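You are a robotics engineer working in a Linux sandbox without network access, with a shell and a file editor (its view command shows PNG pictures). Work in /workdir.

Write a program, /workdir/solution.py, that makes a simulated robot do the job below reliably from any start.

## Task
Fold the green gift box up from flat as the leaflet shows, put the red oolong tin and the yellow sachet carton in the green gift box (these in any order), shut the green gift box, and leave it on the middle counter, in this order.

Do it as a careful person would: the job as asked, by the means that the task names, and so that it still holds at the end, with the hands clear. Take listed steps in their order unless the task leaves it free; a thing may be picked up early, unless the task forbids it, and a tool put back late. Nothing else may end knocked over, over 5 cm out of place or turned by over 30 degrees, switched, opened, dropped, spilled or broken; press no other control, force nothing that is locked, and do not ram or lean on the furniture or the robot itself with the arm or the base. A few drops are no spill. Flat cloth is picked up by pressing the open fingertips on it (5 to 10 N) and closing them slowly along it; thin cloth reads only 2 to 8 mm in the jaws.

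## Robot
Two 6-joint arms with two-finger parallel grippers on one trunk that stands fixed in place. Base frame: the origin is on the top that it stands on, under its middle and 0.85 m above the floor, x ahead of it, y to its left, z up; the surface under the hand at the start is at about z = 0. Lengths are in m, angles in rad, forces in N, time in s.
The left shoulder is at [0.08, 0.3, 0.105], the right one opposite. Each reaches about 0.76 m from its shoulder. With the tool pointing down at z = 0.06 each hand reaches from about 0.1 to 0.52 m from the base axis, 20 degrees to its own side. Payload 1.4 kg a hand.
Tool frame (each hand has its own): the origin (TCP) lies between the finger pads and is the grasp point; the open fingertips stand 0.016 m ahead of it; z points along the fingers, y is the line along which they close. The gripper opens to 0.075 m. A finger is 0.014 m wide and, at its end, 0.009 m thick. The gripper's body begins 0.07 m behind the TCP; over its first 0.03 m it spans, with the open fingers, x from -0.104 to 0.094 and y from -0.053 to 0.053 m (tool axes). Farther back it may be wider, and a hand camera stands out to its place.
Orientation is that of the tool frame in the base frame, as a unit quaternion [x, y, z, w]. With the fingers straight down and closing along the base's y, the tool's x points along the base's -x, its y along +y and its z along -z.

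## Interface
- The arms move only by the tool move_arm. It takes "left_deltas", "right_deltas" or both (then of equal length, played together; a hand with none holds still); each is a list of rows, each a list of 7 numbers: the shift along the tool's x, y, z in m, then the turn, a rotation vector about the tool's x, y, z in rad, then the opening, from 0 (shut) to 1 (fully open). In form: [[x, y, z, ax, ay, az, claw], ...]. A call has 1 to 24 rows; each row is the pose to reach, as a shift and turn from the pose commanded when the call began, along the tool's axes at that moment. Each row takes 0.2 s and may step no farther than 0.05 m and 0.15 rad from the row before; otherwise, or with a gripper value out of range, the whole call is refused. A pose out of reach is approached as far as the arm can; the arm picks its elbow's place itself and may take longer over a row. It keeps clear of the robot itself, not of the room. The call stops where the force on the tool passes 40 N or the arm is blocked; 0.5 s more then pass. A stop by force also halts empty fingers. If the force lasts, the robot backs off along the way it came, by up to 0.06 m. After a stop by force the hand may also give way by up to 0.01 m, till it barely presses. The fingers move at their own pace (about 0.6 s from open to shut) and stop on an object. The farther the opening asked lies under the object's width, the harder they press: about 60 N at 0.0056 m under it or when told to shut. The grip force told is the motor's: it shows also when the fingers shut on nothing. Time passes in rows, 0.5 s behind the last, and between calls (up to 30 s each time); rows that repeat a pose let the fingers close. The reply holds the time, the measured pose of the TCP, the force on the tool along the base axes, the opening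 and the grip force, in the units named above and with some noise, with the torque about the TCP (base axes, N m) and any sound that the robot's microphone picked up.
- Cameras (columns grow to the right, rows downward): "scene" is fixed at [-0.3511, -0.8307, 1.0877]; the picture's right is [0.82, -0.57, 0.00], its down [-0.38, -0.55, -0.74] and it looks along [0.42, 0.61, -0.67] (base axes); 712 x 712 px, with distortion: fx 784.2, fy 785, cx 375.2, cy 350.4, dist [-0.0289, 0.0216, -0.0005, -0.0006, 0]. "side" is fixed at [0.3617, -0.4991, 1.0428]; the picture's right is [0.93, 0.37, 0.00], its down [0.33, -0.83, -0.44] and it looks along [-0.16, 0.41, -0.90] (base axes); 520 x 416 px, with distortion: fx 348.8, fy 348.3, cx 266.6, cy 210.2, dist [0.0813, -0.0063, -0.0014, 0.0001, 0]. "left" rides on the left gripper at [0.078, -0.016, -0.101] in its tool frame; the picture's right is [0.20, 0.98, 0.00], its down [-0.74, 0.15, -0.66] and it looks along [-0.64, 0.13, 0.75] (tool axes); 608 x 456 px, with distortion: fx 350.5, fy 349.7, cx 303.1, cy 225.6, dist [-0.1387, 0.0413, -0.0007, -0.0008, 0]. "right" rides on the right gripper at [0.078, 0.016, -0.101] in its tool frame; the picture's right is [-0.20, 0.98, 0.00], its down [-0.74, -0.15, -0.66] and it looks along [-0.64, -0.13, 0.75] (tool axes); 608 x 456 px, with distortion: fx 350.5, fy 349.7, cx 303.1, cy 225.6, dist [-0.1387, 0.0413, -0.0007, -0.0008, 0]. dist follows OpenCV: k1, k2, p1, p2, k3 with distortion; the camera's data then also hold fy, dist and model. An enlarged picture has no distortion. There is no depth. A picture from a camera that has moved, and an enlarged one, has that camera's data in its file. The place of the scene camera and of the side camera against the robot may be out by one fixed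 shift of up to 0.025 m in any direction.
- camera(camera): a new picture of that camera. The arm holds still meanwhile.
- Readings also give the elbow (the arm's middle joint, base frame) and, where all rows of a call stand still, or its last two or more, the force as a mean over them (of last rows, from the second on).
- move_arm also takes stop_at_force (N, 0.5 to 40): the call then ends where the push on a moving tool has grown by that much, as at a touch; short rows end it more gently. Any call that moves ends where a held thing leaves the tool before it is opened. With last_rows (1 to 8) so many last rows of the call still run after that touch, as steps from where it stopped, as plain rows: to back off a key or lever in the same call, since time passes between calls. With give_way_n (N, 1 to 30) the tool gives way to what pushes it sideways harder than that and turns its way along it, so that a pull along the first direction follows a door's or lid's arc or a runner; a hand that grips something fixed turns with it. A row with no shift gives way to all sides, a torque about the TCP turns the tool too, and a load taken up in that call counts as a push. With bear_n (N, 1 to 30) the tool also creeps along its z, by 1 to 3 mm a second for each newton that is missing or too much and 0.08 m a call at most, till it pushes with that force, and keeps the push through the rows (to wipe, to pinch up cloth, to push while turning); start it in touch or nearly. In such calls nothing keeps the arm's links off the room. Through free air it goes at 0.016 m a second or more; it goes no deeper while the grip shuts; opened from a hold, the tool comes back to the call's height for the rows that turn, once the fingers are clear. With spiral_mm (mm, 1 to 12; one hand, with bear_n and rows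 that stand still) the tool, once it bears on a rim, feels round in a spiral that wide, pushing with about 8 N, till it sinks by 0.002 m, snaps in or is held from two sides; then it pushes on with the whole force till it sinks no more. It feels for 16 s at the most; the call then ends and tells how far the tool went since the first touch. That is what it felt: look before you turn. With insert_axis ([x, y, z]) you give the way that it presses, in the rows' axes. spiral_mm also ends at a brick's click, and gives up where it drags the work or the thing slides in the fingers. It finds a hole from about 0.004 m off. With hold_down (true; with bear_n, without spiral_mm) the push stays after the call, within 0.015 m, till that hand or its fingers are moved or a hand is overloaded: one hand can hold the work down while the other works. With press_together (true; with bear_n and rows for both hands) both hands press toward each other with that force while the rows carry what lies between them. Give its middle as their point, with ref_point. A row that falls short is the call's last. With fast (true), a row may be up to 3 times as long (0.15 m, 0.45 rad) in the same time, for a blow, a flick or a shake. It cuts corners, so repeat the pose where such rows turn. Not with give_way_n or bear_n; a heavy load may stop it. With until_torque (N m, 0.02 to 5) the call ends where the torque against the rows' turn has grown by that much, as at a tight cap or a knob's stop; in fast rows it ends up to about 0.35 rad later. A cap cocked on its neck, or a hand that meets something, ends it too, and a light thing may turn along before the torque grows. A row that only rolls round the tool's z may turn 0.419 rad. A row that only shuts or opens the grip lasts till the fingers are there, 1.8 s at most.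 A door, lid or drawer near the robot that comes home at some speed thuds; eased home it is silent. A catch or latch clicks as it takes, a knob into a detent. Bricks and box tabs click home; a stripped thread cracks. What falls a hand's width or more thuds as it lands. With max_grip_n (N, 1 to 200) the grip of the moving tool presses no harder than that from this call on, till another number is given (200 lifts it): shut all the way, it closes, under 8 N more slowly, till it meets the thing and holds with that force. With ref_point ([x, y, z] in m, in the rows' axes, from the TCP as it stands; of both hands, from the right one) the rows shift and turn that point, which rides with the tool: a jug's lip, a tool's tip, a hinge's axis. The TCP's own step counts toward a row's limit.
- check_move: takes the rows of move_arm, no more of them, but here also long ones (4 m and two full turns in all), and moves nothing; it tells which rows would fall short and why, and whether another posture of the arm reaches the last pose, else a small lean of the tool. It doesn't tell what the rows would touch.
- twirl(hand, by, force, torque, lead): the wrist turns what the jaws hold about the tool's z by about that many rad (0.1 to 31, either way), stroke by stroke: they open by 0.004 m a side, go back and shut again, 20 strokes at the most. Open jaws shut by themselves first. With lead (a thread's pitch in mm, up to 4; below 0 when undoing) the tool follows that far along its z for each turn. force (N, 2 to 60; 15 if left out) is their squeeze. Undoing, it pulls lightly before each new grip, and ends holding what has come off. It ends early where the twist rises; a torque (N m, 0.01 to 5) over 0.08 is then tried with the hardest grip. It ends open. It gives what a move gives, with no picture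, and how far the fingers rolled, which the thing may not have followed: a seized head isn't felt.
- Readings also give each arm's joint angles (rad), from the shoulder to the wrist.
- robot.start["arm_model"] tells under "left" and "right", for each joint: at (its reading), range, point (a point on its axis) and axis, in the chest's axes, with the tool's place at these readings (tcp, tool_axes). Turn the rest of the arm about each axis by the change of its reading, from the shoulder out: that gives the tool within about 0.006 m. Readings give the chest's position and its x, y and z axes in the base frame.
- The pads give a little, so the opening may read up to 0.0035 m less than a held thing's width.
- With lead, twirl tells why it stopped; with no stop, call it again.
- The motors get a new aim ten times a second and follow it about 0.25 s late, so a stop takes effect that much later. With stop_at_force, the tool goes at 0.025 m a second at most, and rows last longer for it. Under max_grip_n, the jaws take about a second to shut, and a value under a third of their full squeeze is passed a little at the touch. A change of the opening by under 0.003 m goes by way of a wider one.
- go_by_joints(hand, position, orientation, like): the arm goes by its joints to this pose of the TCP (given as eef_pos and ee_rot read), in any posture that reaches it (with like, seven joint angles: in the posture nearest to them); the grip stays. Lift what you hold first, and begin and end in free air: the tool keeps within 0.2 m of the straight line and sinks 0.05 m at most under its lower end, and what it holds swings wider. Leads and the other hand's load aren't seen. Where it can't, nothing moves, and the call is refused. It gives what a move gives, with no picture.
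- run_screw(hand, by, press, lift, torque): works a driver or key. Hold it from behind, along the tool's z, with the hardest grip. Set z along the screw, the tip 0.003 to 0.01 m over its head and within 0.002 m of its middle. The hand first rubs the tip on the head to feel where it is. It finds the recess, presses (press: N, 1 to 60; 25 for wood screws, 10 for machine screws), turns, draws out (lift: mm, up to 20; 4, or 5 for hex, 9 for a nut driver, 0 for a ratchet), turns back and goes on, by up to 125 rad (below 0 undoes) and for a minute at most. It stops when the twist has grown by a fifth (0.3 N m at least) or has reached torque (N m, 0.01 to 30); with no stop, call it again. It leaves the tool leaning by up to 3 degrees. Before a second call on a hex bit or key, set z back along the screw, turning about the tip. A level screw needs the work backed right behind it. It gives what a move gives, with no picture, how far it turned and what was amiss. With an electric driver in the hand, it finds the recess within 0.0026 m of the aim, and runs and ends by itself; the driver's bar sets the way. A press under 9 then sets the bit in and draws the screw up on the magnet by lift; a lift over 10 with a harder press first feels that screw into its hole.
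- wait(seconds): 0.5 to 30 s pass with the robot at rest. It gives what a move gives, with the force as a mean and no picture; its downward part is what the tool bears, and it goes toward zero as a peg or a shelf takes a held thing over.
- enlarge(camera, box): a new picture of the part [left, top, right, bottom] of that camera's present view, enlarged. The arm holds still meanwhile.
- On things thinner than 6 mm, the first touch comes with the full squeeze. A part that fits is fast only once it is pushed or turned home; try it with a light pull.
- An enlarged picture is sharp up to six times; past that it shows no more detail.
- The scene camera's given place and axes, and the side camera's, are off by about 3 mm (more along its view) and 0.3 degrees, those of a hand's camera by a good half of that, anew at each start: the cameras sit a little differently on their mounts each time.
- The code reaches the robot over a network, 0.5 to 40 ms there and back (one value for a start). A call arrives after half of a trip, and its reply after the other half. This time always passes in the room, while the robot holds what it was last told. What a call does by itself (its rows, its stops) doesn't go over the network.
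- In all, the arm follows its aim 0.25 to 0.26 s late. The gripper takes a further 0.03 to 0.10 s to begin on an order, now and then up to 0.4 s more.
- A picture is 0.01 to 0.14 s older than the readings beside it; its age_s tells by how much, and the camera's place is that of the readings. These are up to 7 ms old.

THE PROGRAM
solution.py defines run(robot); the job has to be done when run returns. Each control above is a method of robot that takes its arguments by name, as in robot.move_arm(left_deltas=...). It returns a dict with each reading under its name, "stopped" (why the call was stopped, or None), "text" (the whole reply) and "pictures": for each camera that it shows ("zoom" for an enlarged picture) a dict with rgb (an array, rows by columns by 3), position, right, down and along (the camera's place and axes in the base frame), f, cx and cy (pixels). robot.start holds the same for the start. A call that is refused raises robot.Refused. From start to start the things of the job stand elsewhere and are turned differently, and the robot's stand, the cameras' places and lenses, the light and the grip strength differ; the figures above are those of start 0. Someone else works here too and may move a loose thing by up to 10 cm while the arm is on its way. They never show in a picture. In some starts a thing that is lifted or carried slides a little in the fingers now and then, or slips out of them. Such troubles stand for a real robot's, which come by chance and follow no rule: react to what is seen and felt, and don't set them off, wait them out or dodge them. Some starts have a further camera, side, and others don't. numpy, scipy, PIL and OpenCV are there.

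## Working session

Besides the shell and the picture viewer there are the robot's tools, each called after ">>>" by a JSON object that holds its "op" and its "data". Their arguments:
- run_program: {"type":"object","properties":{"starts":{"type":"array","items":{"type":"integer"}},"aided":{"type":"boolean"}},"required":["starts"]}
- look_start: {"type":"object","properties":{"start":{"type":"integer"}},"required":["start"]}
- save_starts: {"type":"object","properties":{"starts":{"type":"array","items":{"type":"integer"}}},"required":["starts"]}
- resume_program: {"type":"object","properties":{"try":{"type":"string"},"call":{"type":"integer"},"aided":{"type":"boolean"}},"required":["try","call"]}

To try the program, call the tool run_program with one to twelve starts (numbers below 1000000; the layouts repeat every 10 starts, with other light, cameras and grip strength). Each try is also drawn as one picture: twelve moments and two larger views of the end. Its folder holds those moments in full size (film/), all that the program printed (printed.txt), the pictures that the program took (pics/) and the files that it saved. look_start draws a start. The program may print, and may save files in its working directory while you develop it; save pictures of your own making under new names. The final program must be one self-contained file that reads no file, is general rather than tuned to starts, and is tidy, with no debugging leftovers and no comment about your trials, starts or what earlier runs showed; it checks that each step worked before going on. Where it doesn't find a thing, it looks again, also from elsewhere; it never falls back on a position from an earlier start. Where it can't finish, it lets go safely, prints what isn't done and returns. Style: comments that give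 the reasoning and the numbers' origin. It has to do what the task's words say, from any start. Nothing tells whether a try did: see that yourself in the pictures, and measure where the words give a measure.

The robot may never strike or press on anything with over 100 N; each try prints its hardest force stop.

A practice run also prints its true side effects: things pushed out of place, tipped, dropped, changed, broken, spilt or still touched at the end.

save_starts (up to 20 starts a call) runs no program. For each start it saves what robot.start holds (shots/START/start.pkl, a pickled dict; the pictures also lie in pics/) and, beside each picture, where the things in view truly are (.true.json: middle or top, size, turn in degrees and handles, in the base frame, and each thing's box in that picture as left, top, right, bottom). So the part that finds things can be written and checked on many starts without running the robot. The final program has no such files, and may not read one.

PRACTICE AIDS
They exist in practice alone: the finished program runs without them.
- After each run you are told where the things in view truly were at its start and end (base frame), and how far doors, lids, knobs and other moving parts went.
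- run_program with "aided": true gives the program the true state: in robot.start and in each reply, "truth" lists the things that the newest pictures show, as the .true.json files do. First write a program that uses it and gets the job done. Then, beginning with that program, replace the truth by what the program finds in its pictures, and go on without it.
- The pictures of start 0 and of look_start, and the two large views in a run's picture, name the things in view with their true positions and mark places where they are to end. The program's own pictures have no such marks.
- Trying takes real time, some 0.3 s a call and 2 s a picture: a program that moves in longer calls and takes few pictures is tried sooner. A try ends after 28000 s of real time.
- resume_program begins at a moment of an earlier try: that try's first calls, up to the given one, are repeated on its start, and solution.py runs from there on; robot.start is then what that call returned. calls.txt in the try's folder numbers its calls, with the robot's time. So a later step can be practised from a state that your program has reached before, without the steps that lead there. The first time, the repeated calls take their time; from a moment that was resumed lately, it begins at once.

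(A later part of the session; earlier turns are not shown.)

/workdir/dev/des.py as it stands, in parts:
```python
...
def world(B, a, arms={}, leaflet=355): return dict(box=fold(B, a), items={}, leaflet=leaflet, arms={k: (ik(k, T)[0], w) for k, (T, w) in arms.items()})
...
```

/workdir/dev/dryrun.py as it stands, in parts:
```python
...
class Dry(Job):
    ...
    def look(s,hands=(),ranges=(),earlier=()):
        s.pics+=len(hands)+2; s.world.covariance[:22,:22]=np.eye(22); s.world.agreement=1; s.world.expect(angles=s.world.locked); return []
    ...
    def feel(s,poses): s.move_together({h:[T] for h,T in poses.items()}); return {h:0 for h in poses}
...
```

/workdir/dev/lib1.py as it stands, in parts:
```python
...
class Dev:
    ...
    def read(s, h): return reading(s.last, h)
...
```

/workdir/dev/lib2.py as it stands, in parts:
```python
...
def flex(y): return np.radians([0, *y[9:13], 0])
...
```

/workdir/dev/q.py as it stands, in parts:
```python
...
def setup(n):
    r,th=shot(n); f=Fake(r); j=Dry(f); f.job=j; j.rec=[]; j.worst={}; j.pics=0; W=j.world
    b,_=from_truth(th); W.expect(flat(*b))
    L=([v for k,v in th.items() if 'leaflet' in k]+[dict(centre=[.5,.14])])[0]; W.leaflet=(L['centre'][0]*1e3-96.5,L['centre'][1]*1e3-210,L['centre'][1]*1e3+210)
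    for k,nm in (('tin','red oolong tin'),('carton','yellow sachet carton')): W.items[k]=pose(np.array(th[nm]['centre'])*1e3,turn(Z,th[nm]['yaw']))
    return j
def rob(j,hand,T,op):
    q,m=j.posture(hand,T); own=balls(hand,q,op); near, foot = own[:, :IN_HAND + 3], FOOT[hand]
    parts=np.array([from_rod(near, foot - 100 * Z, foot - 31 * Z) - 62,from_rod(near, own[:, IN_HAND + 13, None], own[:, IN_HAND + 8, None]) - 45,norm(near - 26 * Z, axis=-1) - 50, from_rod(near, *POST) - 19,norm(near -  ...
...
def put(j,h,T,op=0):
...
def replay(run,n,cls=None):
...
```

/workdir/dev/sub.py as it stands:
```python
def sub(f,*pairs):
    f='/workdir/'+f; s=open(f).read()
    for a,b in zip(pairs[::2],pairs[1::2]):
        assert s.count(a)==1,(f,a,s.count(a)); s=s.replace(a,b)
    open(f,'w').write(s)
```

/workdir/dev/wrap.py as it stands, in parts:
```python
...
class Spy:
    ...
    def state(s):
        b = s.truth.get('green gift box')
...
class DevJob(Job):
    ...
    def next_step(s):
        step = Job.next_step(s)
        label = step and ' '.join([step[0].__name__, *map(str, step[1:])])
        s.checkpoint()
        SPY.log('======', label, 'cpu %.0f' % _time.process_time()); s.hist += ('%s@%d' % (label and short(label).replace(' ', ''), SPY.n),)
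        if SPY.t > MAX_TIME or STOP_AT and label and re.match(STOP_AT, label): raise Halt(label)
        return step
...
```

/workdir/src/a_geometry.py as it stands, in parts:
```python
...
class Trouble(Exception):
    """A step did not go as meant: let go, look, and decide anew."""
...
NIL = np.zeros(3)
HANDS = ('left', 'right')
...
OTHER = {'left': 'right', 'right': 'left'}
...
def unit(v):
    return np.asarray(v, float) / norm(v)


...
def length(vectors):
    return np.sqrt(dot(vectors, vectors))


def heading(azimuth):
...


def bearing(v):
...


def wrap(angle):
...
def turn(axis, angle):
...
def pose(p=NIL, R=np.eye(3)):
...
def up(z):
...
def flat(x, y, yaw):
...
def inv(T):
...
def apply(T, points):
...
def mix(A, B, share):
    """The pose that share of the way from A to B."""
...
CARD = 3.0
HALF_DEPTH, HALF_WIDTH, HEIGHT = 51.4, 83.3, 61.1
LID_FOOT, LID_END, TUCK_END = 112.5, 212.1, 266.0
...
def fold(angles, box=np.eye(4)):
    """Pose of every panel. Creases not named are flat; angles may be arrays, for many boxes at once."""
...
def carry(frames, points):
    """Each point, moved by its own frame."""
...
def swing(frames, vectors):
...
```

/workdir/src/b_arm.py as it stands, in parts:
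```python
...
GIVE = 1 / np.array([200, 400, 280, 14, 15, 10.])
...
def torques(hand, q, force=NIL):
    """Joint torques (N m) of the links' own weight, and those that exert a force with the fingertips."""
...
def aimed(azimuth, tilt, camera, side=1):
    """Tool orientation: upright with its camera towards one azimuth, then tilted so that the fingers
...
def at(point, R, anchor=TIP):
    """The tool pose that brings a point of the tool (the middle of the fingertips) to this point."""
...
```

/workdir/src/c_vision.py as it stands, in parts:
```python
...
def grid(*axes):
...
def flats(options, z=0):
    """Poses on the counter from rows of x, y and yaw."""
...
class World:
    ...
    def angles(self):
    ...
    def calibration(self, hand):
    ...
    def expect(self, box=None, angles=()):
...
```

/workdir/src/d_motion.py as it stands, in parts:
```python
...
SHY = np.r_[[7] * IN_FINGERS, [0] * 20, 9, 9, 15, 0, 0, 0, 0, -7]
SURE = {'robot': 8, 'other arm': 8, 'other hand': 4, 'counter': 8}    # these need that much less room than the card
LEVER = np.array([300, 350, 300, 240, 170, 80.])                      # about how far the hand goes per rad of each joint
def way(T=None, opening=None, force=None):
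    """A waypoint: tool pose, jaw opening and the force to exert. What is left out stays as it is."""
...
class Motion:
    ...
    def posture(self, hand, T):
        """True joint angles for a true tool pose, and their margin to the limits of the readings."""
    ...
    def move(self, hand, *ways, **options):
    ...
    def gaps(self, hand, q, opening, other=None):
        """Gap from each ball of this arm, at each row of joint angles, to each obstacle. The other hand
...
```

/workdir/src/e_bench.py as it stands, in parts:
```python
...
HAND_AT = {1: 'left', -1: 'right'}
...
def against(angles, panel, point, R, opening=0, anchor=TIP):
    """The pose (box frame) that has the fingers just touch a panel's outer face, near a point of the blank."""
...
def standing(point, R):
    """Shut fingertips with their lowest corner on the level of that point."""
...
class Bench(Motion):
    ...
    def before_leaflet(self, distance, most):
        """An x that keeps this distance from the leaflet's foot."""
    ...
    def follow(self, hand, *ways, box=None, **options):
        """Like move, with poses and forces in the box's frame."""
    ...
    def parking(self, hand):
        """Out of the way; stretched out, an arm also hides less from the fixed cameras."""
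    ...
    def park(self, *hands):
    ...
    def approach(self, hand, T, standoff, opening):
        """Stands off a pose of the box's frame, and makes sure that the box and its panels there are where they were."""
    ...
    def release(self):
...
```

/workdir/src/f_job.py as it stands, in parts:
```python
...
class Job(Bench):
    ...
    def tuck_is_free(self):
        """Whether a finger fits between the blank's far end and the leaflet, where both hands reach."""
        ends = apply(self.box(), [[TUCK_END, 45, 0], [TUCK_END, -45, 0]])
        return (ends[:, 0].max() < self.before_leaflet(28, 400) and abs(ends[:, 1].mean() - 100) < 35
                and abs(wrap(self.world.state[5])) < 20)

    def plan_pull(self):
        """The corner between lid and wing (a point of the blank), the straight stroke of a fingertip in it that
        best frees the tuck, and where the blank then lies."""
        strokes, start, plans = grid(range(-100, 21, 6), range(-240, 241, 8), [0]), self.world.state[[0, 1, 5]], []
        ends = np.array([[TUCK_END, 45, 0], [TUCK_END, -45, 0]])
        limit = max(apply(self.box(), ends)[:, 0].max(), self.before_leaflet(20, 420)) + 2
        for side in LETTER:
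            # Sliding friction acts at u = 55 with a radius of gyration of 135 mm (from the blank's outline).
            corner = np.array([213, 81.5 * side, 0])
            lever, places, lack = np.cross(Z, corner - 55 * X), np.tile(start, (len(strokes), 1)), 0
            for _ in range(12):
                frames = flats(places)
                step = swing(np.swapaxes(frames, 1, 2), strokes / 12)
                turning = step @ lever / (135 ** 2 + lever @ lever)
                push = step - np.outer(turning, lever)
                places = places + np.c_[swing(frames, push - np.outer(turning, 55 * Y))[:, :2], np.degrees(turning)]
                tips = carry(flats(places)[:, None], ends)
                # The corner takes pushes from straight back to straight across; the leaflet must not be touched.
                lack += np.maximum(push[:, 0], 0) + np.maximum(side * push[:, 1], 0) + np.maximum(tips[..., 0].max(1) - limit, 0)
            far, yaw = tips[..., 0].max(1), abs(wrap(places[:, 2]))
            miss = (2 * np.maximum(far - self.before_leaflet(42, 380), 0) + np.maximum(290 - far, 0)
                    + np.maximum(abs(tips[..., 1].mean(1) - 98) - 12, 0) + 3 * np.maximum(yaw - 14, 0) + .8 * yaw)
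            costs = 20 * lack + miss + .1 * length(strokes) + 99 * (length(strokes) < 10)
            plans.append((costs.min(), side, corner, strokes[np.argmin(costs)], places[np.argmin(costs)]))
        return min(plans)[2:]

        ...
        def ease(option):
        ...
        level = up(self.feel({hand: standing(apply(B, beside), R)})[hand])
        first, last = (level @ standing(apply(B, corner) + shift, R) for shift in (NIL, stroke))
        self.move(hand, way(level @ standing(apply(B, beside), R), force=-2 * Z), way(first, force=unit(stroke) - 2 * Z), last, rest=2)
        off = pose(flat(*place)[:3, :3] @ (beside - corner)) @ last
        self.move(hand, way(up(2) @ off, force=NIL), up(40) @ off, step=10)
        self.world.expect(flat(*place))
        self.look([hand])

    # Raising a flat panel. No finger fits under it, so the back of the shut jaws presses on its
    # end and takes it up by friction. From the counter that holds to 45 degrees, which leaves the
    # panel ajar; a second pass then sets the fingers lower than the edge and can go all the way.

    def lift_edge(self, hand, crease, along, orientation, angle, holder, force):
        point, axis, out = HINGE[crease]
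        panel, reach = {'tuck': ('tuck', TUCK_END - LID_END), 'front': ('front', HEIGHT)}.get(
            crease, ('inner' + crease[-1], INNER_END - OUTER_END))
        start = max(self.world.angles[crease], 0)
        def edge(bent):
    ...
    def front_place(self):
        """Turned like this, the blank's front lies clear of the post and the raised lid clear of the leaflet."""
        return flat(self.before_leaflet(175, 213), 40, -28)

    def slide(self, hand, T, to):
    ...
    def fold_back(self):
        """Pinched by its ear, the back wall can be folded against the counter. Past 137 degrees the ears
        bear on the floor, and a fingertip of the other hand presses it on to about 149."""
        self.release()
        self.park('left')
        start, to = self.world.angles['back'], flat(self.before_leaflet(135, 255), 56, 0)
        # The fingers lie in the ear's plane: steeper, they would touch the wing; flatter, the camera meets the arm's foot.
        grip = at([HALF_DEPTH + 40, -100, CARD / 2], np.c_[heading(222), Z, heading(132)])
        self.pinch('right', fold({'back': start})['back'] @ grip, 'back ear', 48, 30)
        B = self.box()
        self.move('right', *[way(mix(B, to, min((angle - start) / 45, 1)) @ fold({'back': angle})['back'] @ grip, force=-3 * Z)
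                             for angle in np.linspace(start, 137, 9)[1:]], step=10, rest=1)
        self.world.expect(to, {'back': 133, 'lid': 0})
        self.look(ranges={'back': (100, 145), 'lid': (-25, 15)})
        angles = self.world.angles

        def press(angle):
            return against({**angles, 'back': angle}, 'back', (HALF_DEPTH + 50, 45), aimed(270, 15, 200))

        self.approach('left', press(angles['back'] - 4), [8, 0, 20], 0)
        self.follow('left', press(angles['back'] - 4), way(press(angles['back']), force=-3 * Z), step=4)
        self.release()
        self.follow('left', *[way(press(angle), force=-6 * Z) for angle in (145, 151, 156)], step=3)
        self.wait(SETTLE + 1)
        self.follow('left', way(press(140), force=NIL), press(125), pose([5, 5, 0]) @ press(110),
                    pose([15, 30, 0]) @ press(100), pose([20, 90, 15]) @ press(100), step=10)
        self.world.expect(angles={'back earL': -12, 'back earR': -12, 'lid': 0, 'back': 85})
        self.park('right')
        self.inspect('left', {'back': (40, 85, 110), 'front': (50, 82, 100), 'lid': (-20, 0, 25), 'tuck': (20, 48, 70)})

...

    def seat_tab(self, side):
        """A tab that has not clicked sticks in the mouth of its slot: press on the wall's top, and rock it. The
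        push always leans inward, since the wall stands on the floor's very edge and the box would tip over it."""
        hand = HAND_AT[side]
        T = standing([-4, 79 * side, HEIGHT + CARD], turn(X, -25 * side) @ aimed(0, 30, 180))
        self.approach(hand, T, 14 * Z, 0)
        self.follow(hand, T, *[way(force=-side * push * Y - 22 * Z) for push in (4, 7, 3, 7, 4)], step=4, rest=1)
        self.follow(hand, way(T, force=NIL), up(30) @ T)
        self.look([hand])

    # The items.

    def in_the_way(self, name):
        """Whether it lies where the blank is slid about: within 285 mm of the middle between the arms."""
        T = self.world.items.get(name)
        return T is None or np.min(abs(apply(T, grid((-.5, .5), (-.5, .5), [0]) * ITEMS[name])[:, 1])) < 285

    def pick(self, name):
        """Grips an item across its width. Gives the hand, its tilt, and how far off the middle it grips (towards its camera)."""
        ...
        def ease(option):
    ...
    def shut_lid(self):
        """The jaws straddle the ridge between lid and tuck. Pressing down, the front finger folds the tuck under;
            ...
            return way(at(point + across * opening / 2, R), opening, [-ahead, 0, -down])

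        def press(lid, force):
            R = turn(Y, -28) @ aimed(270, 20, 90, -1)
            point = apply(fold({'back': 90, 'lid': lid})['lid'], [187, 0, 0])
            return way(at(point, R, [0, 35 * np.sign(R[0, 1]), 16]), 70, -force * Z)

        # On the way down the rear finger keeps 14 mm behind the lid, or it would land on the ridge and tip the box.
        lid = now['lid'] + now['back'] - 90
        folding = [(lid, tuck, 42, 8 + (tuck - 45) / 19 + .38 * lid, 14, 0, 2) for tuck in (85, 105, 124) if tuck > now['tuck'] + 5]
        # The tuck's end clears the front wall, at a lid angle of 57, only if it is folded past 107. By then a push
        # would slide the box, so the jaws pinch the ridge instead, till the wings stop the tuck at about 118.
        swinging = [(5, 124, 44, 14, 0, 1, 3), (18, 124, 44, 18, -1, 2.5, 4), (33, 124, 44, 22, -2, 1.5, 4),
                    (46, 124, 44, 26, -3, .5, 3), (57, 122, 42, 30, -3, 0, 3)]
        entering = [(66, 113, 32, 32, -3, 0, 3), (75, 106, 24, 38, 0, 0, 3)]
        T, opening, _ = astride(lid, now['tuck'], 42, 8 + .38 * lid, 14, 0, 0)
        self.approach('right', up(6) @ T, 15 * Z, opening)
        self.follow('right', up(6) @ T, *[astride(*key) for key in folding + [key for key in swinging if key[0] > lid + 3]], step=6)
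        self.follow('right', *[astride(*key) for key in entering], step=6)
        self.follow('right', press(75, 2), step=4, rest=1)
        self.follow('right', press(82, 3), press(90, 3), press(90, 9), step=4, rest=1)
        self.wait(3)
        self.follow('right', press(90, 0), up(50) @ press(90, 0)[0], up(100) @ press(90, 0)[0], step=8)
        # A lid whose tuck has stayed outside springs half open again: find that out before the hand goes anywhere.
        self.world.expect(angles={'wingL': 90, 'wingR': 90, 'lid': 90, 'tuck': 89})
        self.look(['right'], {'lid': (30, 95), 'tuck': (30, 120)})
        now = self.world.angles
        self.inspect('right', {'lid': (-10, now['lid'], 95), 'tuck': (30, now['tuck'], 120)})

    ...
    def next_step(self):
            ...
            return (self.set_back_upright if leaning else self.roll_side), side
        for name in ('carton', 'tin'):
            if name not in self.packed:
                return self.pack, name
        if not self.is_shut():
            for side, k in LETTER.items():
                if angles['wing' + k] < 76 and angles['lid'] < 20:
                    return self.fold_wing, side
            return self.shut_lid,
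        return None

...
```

```bash
cd /workdir; cat > /tmp/p.py <<'E'
exec(open('/workdir/dev/sub.py').read())
sub('src/f_job.py',
"""        \"\"\"Turned like this, the blank's front lies clear of the post and the raised lid clear of the leaflet.\"\"\"
        return flat(self.before_leaflet(175, 213), 40, -28)
""","""        \"\"\"Turned like this, the blank's front lies clear of the post, the raised lid clear of the leaflet, and the
        back wall's right ear clear of that arm's foot.\"\"\"
        x = self.before_leaflet(172, 213)
        return flat(x, 40, np.interp(x, [180, 205], [-23, -28]))
""")
E
python3 /tmp/p.py; cat > /tmp/a.py <<'E'
exec(open('/workdir/dev/q.py').read())
j=setup(8); j.world.items.clear()
A={'back':38,'tuck':48,'front':85}
j.world.expect(j.front_place(),A)
for h in HANDS: put(j,h,j.parking(h))
s0=Dry.send
def send(s,rows,options):
    for h in rows:
        rec=[r for r in s.rec if r[0]==h]; g=s.gaps(h,[r[1] for r in rec],rows[h][-1][1])
        print(h,len(rec),rec[0][3],g['robot'].min(1).round().astype(int).tolist(), g['leaflet'].min().round())
    s0(s,rows,options)
Dry.send=send
j.fold_back()
E
python3 /tmp/a.py
```

```text
right 18 True [75, 75, 74, 74, 73, 71, 70, 67, 65, 61, 57, 52, 47, 39, 33, 32, 30, 28] 46.0
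right 1 False [27] 46.0
right 5 False [28, 29, 31, 33, 34] 35.0
right 1 False [35] 36.0
right 27 False [44, 53, 60, 68, 76, 83, 91, 98, 105, 112, 119, 123, 121, 118, 114, 106, 97, 87, 77, 66, 56, 45, 33, 22, 10, -1, -13] 17.0
left 10 True [45, 39, 37, 45, 55, 68, 83, 99, 115, 121] 21.0
left 1 False [122] 48.0
left 7 False [121, 120, 120, 119, 119, 118, 117] 47.0
right 8 False [-13, -13, -13, -13, -16, -19, -20, -20] 99.0
left 8 False [116, 115, 115, 114, 113, 112, 112, 111] 50.0
left 17 False [113, 115, 117, 119, 120, 121, 118, 116, 113, 111, 106, 101, 96, 92, 87, 83, 79] 12.0
right 34 True [-18, -14, -10, -5, -1, 3, 7, 11, 15, 23, 31, 39, 47, 52, 61, 56, 50, 45, 40, 36, 34, 33, 32, 30, 28, 26, 24, 22, 36, 47, 57, 65, 72, 78] 66.0
left 25 True [61, 40, 27, 24, 22, 20, 18, 17, 16, 16, 15, 14, 14, 14, 14, 14, 14, 18, 24, 32, 43, 52, 61, 69, 73] 30.0
```

```bash
cd /workdir; cat > /tmp/a.py <<'E'
exec(open('/workdir/dev/q.py').read())
j=setup(8); j.world.items.clear()
def e2(hand,T,op=0,force=NIL,other=None):
    q,m=j.posture(hand,T); c=j.world.calibration(hand); q2=q+(GIVE+flex(c))*torques(hand,q,force)[1]
    g=j.gaps(hand,[q,q2],op,other); v={k:g[k].min() for k in ('robot','other arm','other hand','leaflet')}; v['m']=80*m
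    k=min(v,key=v.get); return '%4.0f%s'%(v[k],k.replace('other ','')[0])
grip = at([HALF_DEPTH + 40, -100, CARD / 2], np.c_[heading(222), Z, heading(132)])
for box in [(255,56,0),(220,56,0),(220,40,0),(220,75,0),(220,90,0),(230,56,0),(220,56,-10),(220,56,10),(225,70,8),(225,56,15)]:
    A={'back':137,'tuck':48,'front':85}
    j.world.expect(flat(*box),A); B=j.box()
    put(j,'left',j.parking('left'))
    G=B@fold(A)['back']@grip; put(j,'right',G)
    def press(angle): return B@against({**A, 'back': angle}, 'back', (HALF_DEPTH + 50, 45), aimed(270, 15, 200))
    o=[e2('right',G,0),rob(j,'right',G,0),e2('right',G@up(-45),28),rob(j,'right',G@up(-45),28),e2('left',press(133))]
    put(j,'right',G@up(-45))
    o+=[e2('left',press(156),0,-6*Z),e2('left',B@pose([5,5,0])@inv(B)@press(110)),e2('left',B@pose([15,30,0])@inv(B)@press(100)),e2('left',B@pose([20,90,15])@inv(B)@press(100))]
    print(box,*o)
E
python3 /tmp/a.py
```

```text
(255, 56, 0)    0r upper/27=-4  -13r upper/27=-17   17l   22l   -3l  -20l  -20l
(220, 56, 0)  -13r upper/27=-17  -20r upper/27=-25   49l   54l   29l   12l   12l
(220, 40, 0)  -23r upper/27=-27  -26r upper/27=-30   49l   54l   29l   12l   13l
(220, 75, 0)    1r upper/27=-3  -11r upper/27=-16   49l   54l   29l   12l   11l
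(220, 90, 0)   12r upper/27=8   -3r upper/27=-7   49l   54l   29l   12l   11l
(230, 56, 0)   -9r upper/27=-13  -19r upper/27=-23   40l   45l   20l    3l    3l
(220, 56, -10)   -3r upper/27=-7   -6r upper/27=-10   40l   44l   19l   -5l  -17l
(220, 56, 10)   -6r upper/27=-10  -15r upper/27=-20   56m   59m   43l   29l   40m
(225, 70, 8)    2r upper/27=-1  -11r upper/27=-15   54l   59m   35l   21l   30l
(225, 56, 15)    6r upper/27=2   -3r upper/27=-7   57m   57m   46l   35l   41m
```

```bash
cd /workdir; cat > /tmp/p.py <<'E'
exec(open('/workdir/dev/sub.py').read())
sub('src/f_job.py',
"""        start, to = self.world.angles['back'], flat(self.before_leaflet(135, 255), 56, 0)
""","""        start, x = self.world.angles['back'], self.before_leaflet(127, 255)
        to = flat(x, 58, np.interp(x, [225, 255], [18, 2]))    # nearer in, the right arm would fold up on itself
""")
E
python3 /tmp/p.py; python3 dev/dryrun.py 8 0 | cut -c1-200 | grep -E "total|fold_back|TROUB|lift|break"; cat > /tmp/a.py <<'E'
exec(open('/workdir/dev/q.py').read())
rng=np.random.default_rng(0)
for n in (8,0,6):
  j=setup(n); b0=j.world.state[[0,1,5]].copy()
  for k in range(14):
    a=rng.uniform(0,6.28); r=rng.uniform(40,100); b=b0+[r*np.cos(a),r*np.sin(a),rng.uniform(-20,20)]
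    j.world.expect(flat(*b)); out=[b.round().astype(int).tolist()]
    for _ in range(4):
        if j.tuck_is_free(): break
        c,s,p=j.plan_pull(); j.world.expect(flat(*p)); out.append(p.round().astype(int).tolist())
    print(n,*out,j.tuck_is_free(), 'far %.0f'%apply(j.box(), [[TUCK_END, 45, 0], [TUCK_END, -45, 0]])[:,0].max())
E
python3 /tmp/a.py
```

```text
8 fold_back | 49s 17c 11p cpu3.9 [228, 58, 17] Tr:robot=8 Wr:leaflet=-17 Wr:lid=-8 Wr:robot=3 Wr:tuck=-27 Wr:wingR=-5 
8 break_top 1 | 52s 22c 14p cpu4.5 [220, -35, 0] Tr:robot=8 Wl:other_arm=7 Wr:front=7 Wr:lid=7 
8 break_top -1 | 51s 23c 14p cpu3.1 [220, 35, 0] Wl:front=7 Wl:lid=7 Wr:other_arm=7 
8 total 766 s 314 calls 187 pics
0 lift_tuck | 30s 15c 9p cpu3.2 [97, 134, -6] Tr:other_arm=8 
0 fold_back | 47s 18c 11p cpu2.4 [255, 58, 2] Tr:robot=-6 Wr:lid=-7 Wr:robot=-11 Wr:tuck=-15 Wr:wingR=-8 
0 break_top 1 | 44s 21c 14p cpu3.5 [242, -35, 0] Wl:other_arm=7 Wr:front=7 Wr:lid=7 
0 break_top -1 | 47s 22c 14p cpu4.4 [242, 35, 0] Wl:front=7 Wl:lid=7 Wr:other_arm=7 
0 total 756 s 311 calls 181 pics
8 [27, 107, -8] True far 297
8 [152, 159, 27] [45, 18, 15] True far 313
8 [-2, 98, 12] [-4, 87, 3] True far 264
8 [146, 114, -10] [55, 88, -1] True far 322
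8 [90, 117, 19] [42, 59, 7] True far 311
8 [105, 232, 12] [24, 160, -12] True far 294
8 [44, 212, -9] [29, 198, -19] True far 294
8 [121, 206, 16] [24, 115, -2] True far 291
8 [17, 108, 30] [-11, 49, 12] True far 258
8 [145, 140, 16] [37, 40, 10] True far 307
8 [40, 91, -5] True far 309
8 [51, 80, 2] True far 319
8 [-29, 158, 27] [-66, 89, 4] True far 202
8 [18, 208, 3] [7, 185, -14] True far 276
0 [47, 100, -10] [46, 111, -2] True far 313
0 [138, 100, -1] [91, 79, 2] True far 359
0 [175, 179, 5] [81, 118, -2] True far 349
0 [103, 226, -24] [94, 224, -25] [84, 224, -25] [74, 224, -25] [64, 224, -25] False far 324
0 [72, 176, -8] [52, 165, -13] True far 321
0 [112, 82, -24] [89, 128, -6] True far 358
0 [54, 163, -22] [55, 173, -15] True far 324
0 [46, 106, 1] True far 313
0 [127, 226, -11] [24, 195, -18] True far 291
0 [158, 182, 11] [68, 109, 0] True far 334
0 [7, 170, -6] [3, 162, -12] True far 273
0 [28, 169, 14] [14, 137, -6] True far 283
0 [161, 112, 4] [92, 70, 5] True far 361
0 [25, 135, 5] [21, 124, -3] True far 289
6 [50, 175, 21] [20, 121, -3] True far 288
6 [165, 112, 22] [92, 26, 14] True far 361
6 [210, 89, -6] [114, 152, -9] [86, 143, -8] True far 356
6 [187, 57, 31] [85, 46, 12] True far 354
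6 [180, 211, 29] [92, 84, 0] True far 358
6 [152, 70, 2] [92, 97, -1] True far 358
6 [152, 42, 4] [87, 70, 4] True far 356
6 [57, 116, 30] [24, 48, 10] True far 294
6 [203, 153, 18] [91, 43, 10] True far 361
6 [204, 147, -6] [105, 109, -5] True far 374
6 [125, 61, 30] [30, 52, 12] True far 300
6 [205, 168, -4] [102, 124, -7] True far 371
6 [85, 187, 32] [32, 86, 2] True far 299
6 [71, 111, 3] True far 338
```

```bash
cd /workdir; cat > /tmp/p.py <<'E'
exec(open('/workdir/dev/sub.py').read())
s=open('src/f_job.py').read()
a=s.index("    def plan_pull(self):"); b=s.index("    # Raising a flat panel.")
s=s[:a]+'''    def plan_pull(self, notch, away):
        """For a fingertip in this notch of the blank: the cost of the straight stroke that best frees the tuck,
        the stroke, and where the blank then lies."""
        strokes, ends = grid(range(-102, 103, 6), range(-240, 241, 8), [0]), np.array([[TUCK_END, 45, 0], [TUCK_END, -45, 0]])
        limit = max(apply(self.box(), ends)[:, 0].max(), self.before_leaflet(20, 420)) + 2
        # Sliding friction acts at u = 55 with a radius of gyration of 135 mm (from the blank's outline).
        lever, places, lack = np.cross(Z, notch - 55 * X), np.tile(self.world.state[[0, 1, 5]], (len(strokes), 1)), 0
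        for _ in range(12):
            frames = flats(places)
            step = swing(np.swapaxes(frames, 1, 2), strokes / 12)
            turning = step @ lever / (135 ** 2 + lever @ lever)
            push = step - np.outer(turning, lever)
            places = places + np.c_[swing(frames, push - np.outer(turning, 55 * Y))[:, :2], np.degrees(turning)]
            tips = carry(flats(places)[:, None], ends)
            # A notch takes no push out of it, and the leaflet must not be touched.
            lack += np.maximum(push * away, 0).sum(1) + np.maximum(tips[..., 0].max(1) - limit, 0)
        far, yaw = tips[..., 0].max(1), abs(wrap(places[:, 2]))
        miss = (2 * np.maximum(far - self.before_leaflet(42, 380), 0) + np.maximum(290 - far, 0)
                + np.maximum(abs(tips[..., 1].mean(1) - 98) - 12, 0) + 3 * np.maximum(yaw - 14, 0) + .8 * yaw)
        costs = 20 * lack + miss + .1 * length(strokes) + 99 * (length(strokes) < 20)
        return costs.min(), strokes[np.argmin(costs)], places[np.argmin(costs)]

    def hook(self, point, stroke):
        """The hand and orientation with most room for a stroke on the counter, and that room. The hand leans the
        way that it goes: a tip pushed ahead of the hand would jam on the counter."""
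        options = [(-99, 'left', None)]
        for hand in HANDS:
            parked = self.parking(OTHER[hand])
            for off, tilt, camera in grid((0, -40, 40), (12, 22), range(0, 360, 30)):
                R = aimed(bearing(-stroke) + off, tilt, camera)
                poses = [standing(point + shift, R) for shift in (NIL, stroke)]
                # The finger's slanting edge would ride up on the card.
                if R[:, 0] @ unit(stroke) > -.45 and min(self.posture(hand, T)[1] for T in poses) > .05:
                    options.append((min(self.ease(hand, T, 0, parked) for T in poses), hand, R))
        return max(options, key=lambda option: option[0])

    def pull_back(self):
        """A fingertip on the counter, hooked into a notch of the blank's outline, slides and turns it."""
        self.release()
        # Where the tip sits and the way out: beside the tuck, where there is most room, and by the side flaps.
        notches = [(np.array([u, v * side, 0]), np.array([np.sign(u), side, 0]), handicap)
                   for side in LETTER for u, v, handicap in ((213, 81.5, 0), (61, 136.5, 25), (-61, 136.5, 25))]
        for notch, away, _ in sorted(notches, key=lambda option: self.plan_pull(*option[:2])[0] + option[2]):
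            beside = notch + 6 * away
            room, hand, R = self.hook(apply(self.box(), beside), self.plan_pull(notch, away)[1])
            if room > 0:
                break
        else:
            raise Trouble('no hand can get at the blank')
        self.park(OTHER[hand])
        self.approach(hand, standing(beside, self.box()[:3, :3].T @ R), 18 * Z, 0)
        B, (_, stroke, place) = self.box(), self.plan_pull(notch, away)
        level = up(self.feel({hand: standing(apply(B, beside), R)})[hand])
        first, last = (level @ standing(apply(B, notch) + shift, R) for shift in (NIL, stroke))
        self.move(hand, way(level @ standing(apply(B, beside), R), force=-2 * Z), way(first, force=unit(stroke) - 2 * Z), last, rest=2)
        off = pose(flat(*place)[:3, :3] @ (6 * away)) @ last
        self.move(hand, way(up(2) @ off, force=NIL), up(40) @ off, step=10)
        self.world.expect(flat(*place))
        self.look([hand])

'''+s[b:]
open('src/f_job.py','w').write(s)
sub('src/f_job.py',
"""        start, x = self.world.angles['back'], self.before_leaflet(127, 255)
        to = flat(x, 58, np.interp(x, [225, 255], [18, 2]))    # nearer in, the right arm would fold up on itself
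""","""        start, x = self.world.angles['back'], self.before_leaflet(131, 255)
        midway, to = flat(x, 58, 0), flat(x, 58, np.interp(x, [225, 255], [16, 2]))    # or the right arm folds up on itself
""","""        B = self.box()
        self.move('right', *[way(mix(B, to, min((angle - start) / 45, 1)) @ fold({'back': angle})['back'] @ grip, force=-3 * Z)
                             for angle in np.linspace(start, 137, 9)[1:]], step=10, rest=1)
""","""        places = [mix(self.box(), midway, share) for share in (.25, .5, .75, 1)] + [mix(midway, to, share) for share in (.1, .4, .7, 1)]
        self.move('right', *[way(place @ fold({'back': angle})['back'] @ grip, force=-3 * Z)
                             for place, angle in zip(places, np.linspace(start, 137, 9)[1:])], step=10, rest=1)
""",
"""        return (ends[:, 0].max() < self.before_leaflet(28, 400) and abs""","""        return (265 < ends[:, 0].max() < self.before_leaflet(28, 400) and abs""")
E
python3 /tmp/p.py; python3 dev/dryrun.py 8 0 | cut -c1-200 | grep -E "total|fold_back|TROUB|lift|pull"; cat > /tmp/a.py <<'E'
exec(open('/workdir/dev/q.py').read())
rng=np.random.default_rng(0)
for n in (8,0,6):
  j=setup(n); b0=j.world.state[[0,1,5]].copy(); j.world.items.clear()
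  for k in range(10):
    a=rng.uniform(0,6.28); r=rng.uniform(40,100); b=b0+[r*np.cos(a),r*np.sin(a),rng.uniform(-20,20)]
    for h in HANDS: put(j,h,j.parking(h))
    j.world.expect(flat(*b)); out=[b.round().astype(int).tolist()]; c0=time.process_time()
    for _ in range(4):
        if j.tuck_is_free(): break
        try: j.pull_back()
        except Trouble as e: out.append(str(e)); break
        out.append(j.world.state[[0,1,5]].round().astype(int).tolist())
    print(n,*out,j.tuck_is_free(), 'far %.0f'%apply(j.box(), [[TUCK_END, 45, 0], [TUCK_END, -45, 0]])[:,0].max(),'cpu %.0f'%(time.process_time()-c0))
for n in range(10):
  j=setup(n); j.world.items.clear()
  for h in HANDS: put(j,h,j.parking(h))
  if not j.tuck_is_free(): j.pull_back(); print(n,j.world.state[[0,1,5]].round(),j.tuck_is_free())
E
python3 /tmp/a.py
```

```text
8 fold_back | 48s 17c 11p cpu4.4 [224, 58, 16] Tr:robot=1 Wr:back_earR=7 Wr:lid=-2 Wr:robot=-1 Wr:tuck=-15 Wr:wingR=-8 
8 total 765 s 314 calls 187 pics
0 lift_tuck | 30s 15c 9p cpu2.9 [97, 134, -6] Tr:other_arm=8 
0 fold_back | 48s 18c 11p cpu2.2 [255, 58, 2] Tr:robot=-6 Wr:lid=-6 Wr:robot=-11 Wr:tuck=-15 Wr:wingR=-10 
0 total 756 s 311 calls 181 pics
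8 [27, 107, -8] True far 297 cpu 0
8 [152, 159, 27] [44, 17, 15] True far 312 cpu 2
8 [-2, 98, 12] [-5, 86, 4] [19, 45, 9] True far 289 cpu 7
8 [146, 114, -10] [93, 36, 11] [40, 51, 9] True far 310 cpu 7
8 [90, 117, 19] [40, 58, 8] True far 310 cpu 2
8 [105, 232, 12] [23, 159, -12] True far 292 cpu 2
8 [44, 212, -9] [27, 198, -19] True far 293 cpu 2
8 [121, 206, 16] [27, 117, -2] True far 294 cpu 2
8 [17, 108, 30] [13, 72, 7] True far 283 cpu 1
8 [145, 140, 16] [40, 42, 9] True far 309 cpu 2
0 [73, 75, -21] [60, 111, 0] True far 326 cpu 3
0 [84, 64, -14] [71, 89, 0] True far 337 cpu 3
0 [4, 142, 11] [-3, 122, -3] True far 265 cpu 1
0 [51, 192, -13] True far 320 cpu 0
0 [47, 100, -10] [44, 112, -2] True far 311 cpu 2
0 [138, 100, -1] [95, 80, 2] True far 362 cpu 2
0 [175, 179, 5] [80, 117, -2] True far 347 cpu 2
0 [103, 226, -24] [80, 224, -25] [56, 223, -25] [31, 222, -25] [33, 227, -21] False far 297 cpu 11
0 [72, 176, -8] [50, 164, -13] True far 319 cpu 2
0 [112, 82, -24] [92, 126, -5] True far 361 cpu 3
6 [79, 161, -3] [56, 147, -8] True far 326 cpu 2
6 [71, 104, 20] [65, 79, 3] True far 334 cpu 2
6 [152, 224, 8] [29, 140, -7] True far 298 cpu 1
6 [183, 180, 30] [91, 43, 11] True far 361 cpu 1
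6 [32, 168, 13] [18, 138, -6] True far 287 cpu 1
6 [53, 167, 33] [34, 98, 1] True far 300 cpu 1
6 [186, 110, 23] [94, -1, 18] True far 361 cpu 2
6 [50, 133, 24] [39, 91, 0] True far 305 cpu 1
6 [50, 175, 21] [23, 123, -3] True far 291 cpu 1
6 [165, 112, 22] [91, 25, 14] True far 359 cpu 1
1 [ 92. 146.  -9.] True
2 [90. 90.  0.] True
3 [89. 59.  8.] True
5 [86. 64.  5.] True
6 [92. 97.  0.] True
7 [ 74. 113.  -1.] True
8 [ 26. 113.  -2.] True
9 [ 99. 106.   0.] True
```

```bash
cd /workdir; cat > /tmp/p.py <<'E'
exec(open('/workdir/dev/sub.py').read())
s=open('src/f_job.py').read()
a=s.index("    def seat_tab(self, side):"); b=s.index("    # The items.")
s=s[:a]+'''    def press_wall(self, side, lean, pushes):
        """Presses on a finished side wall with one (inward, downward) force after the other. Without an inward
        part the box would tip over, as the wall stands on the floor's very edge."""
        hand = HAND_AT[side]
        self.release()
        T = standing([-4, 79 * side, HEIGHT + CARD], turn(X, -lean * side) @ aimed(0, 30, 180))
        self.approach(hand, T, 14 * Z, 0)
        self.holder = hand, (-4, 79 * side)
        self.follow(hand, T, *[way(force=[0, -side * inward_, -down]) for inward_, down in pushes], step=4, rest=1)

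    def seat_tab(self, side):
        """A tab that has not clicked sticks in the mouth of its slot: press on the wall's top, and rock it."""
        self.press_wall(side, 25, [(push, 22) for push in (4, 7, 3, 7, 4)])
        self.release()
        self.look([HAND_AT[side]])

'''+s[b:]
open('src/f_job.py','w').write(s)
sub('src/f_job.py',
"""        return (265 < ends[:, 0].max() < self.before_leaflet(28, 400) and abs(ends[:, 1].mean() - 100) < 35
                and abs(wrap(self.world.state[5])) < 20)
""","""        lenient = 6 * (self.tries['pull_back',] > 1)
        return (265 < ends[:, 0].max() < self.before_leaflet(28, 400) and abs(ends[:, 1].mean() - 100) < 35 + 2 * lenient
                and abs(wrap(self.world.state[5])) < 20 + lenient)
""",
"""        self.park('left')
        self.look()
        now = self.world.angles

        def astride(lid,""","""        if self.world.angles['lid'] < 20:
            self.park('left')
            self.look()
        else:    # on a lid that is half down already, the push on the tuck would slide the box
            self.park('right')
            self.press_wall(1, 45, [(2, 12)])
        now = self.world.angles

        def astride(lid,""",
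"""        self.follow('right', *[astride(*key) for key in entering], step=6)
""","""        self.follow('right', *[astride(*key) for key in entering], step=6)
        self.release()
""",
"""        lid = now['lid'] + now['back'] - 90
""","""        lid = min(now['lid'] + now['back'] - 90, 47)
""",
"""        T, opening, _ = astride(lid, now['tuck'], 42, 8 + .38 * lid, 14, 0, 0)
""","""        T, opening, _ = astride(now['lid'] + now['back'] - 90, now['tuck'], 42, 8 + .38 * lid, 14, 0, 0)
""",
"""            return self.shut_lid,
""","""            if angles['tuck'] < 25 or angles['lid'] > 62:
                raise Trouble('the tuck cannot be got at')
            return self.shut_lid,
""")
E
python3 /tmp/p.py; cat > /tmp/a.py <<'E'
exec(open('/workdir/dev/q.py').read())
j=replay('086_start114',631); j.tries=collections.Counter(); j.clicked=True; j.rolled=1; j.worst={}
j.shut_lid()
print({k:round(v) for k,v in j.worst.items() if v<20})
E
python3 /tmp/a.py
```

```text
 route r 1 legs len 340/340 cpu0.0 min 72 front earR at 4/50 [72, 73, 81, 93, 85, 80, 74, 73, 83, 83]
 route l 1 legs len 414/414 cpu0.0 min -1 wingL at 61/61 [57, 60, 64, 64, 64, 67, 72, 45, 23, 0]
 route r 2 legs len 491/484 cpu0.8 min 16 tuck at 73/73 [83, 49, 34, 41, 58, 42, 27, 23, 20, 16]
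 route r 1 legs len 169/169 cpu0.0 min 25 front at 25/26 [61, 54, 47, 40, 35, 30, 27, 25, 25, 25]
{('T', 'r', 'box'): 16, ('J', 'r', 'j4'): 12, ('T', 'l', 'box'): -1, ('J', 'l', 'j4'): 16, ('W', 'r', 'tuck'): 2}
```

```bash
cd /workdir; cat > /tmp/p.py <<'E'
exec(open('/workdir/dev/sub.py').read())
s=open('src/f_job.py').read()
a=s.index("    def press_wall(self"); b=s.index("    # The items.")
s=s[:a]+'''    def press_wall(self, side, T, down, inwards):
        """Presses on a finished side wall with one inward push after the other. Without that push the box would
        tip over, as the wall stands on the floor's very edge."""
        hand = HAND_AT[side]
        self.release()
        self.approach(hand, T, [0, 5 * side, 14], 0)
        self.holder = hand, T[:2, 3].tolist()
        self.follow(hand, T, *[way(force=[0, -side * push, -down]) for push in inwards], step=4, rest=1)

    def seat_tab(self, side):
        """A tab that has not clicked sticks in the mouth of its slot: a corner of the fingertips presses on the
        middle of the wall's top, and rocks it."""
        T = standing([-6, 72.5 * side, HEIGHT + CARD], turn(X, -28 * side) @ aimed(0, 30, 180))
        self.press_wall(side, T, 22, (3, 6, 2, 6, 3))
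        self.release()
        self.look([HAND_AT[side]])

'''+s[b:]
open('src/f_job.py','w').write(s)
sub('src/f_job.py',"self.press_wall(1, 45, [(2, 12)])","self.press_wall(1, at([0, HALF_WIDTH + 2, HEIGHT + CARD], aimed(270, 38, 180)), 12, [4])")
E
python3 /tmp/p.py; cat >> /tmp/a.py <<'E'
j=replay('086_start113',559); j.tries=collections.Counter(); j.clicked=True; j.rolled=1; j.worst={}
j.world.expect(flat(244,39,2),{'back':86,'lid':0})
for side in (-1,1):
    j.worst={}; j.park(*HANDS); j.seat_tab(side); print({k:round(v) for k,v in j.worst.items() if v<20})
E
python3 /tmp/a.py
```

```text
 route r 1 legs len 340/340 cpu0.0 min 72 front earR at 4/50 [72, 73, 81, 93, 85, 80, 74, 73, 83, 83]
 route l 1 legs len 232/232 cpu0.0 min 11 wingL at 35/35 [56, 54, 47, 42, 38, 37, 37, 37, 26, 11]
 route r 2 legs len 491/484 cpu0.6 min 16 tuck at 73/73 [83, 49, 34, 41, 58, 42, 27, 23, 20, 16]
 route r 1 legs len 169/169 cpu0.0 min 25 front at 25/26 [61, 54, 47, 40, 35, 30, 27, 25, 25, 25]
{('T', 'r', 'box'): 16, ('J', 'r', 'j4'): 12, ('T', 'l', 'box'): 11, ('J', 'l', 'j4'): 16, ('W', 'r', 'tuck'): 2}
 route r 2 legs len 520/510 cpu0.7 min 27 wingR at 20/77 [31, 33, 27, 31, 56, 62, 47, 50, 80, 78]
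 route r 2 legs len 594/537 cpu0.7 min 15 topR at 87/87 [78, 79, 79, 77, 75, 74, 49, 22, 22, 15]
{('T', 'r', 'box'): 15, ('J', 'r', 'j4'): 8}
 route r 2 legs len 561/550 cpu0.6 min 19 topR at 0/84 [18, 37, 32, 34, 56, 65, 49, 52, 80, 78]
 route l 2 legs len 487/452 cpu0.6 min 15 topL at 72/72 [54, 54, 54, 47, 24, 19, 25, 36, 34, 15]
{('J', 'r', 'j4'): 8, ('T', 'l', 'box'): 15, ('J', 'l', 'j4'): 14}
```

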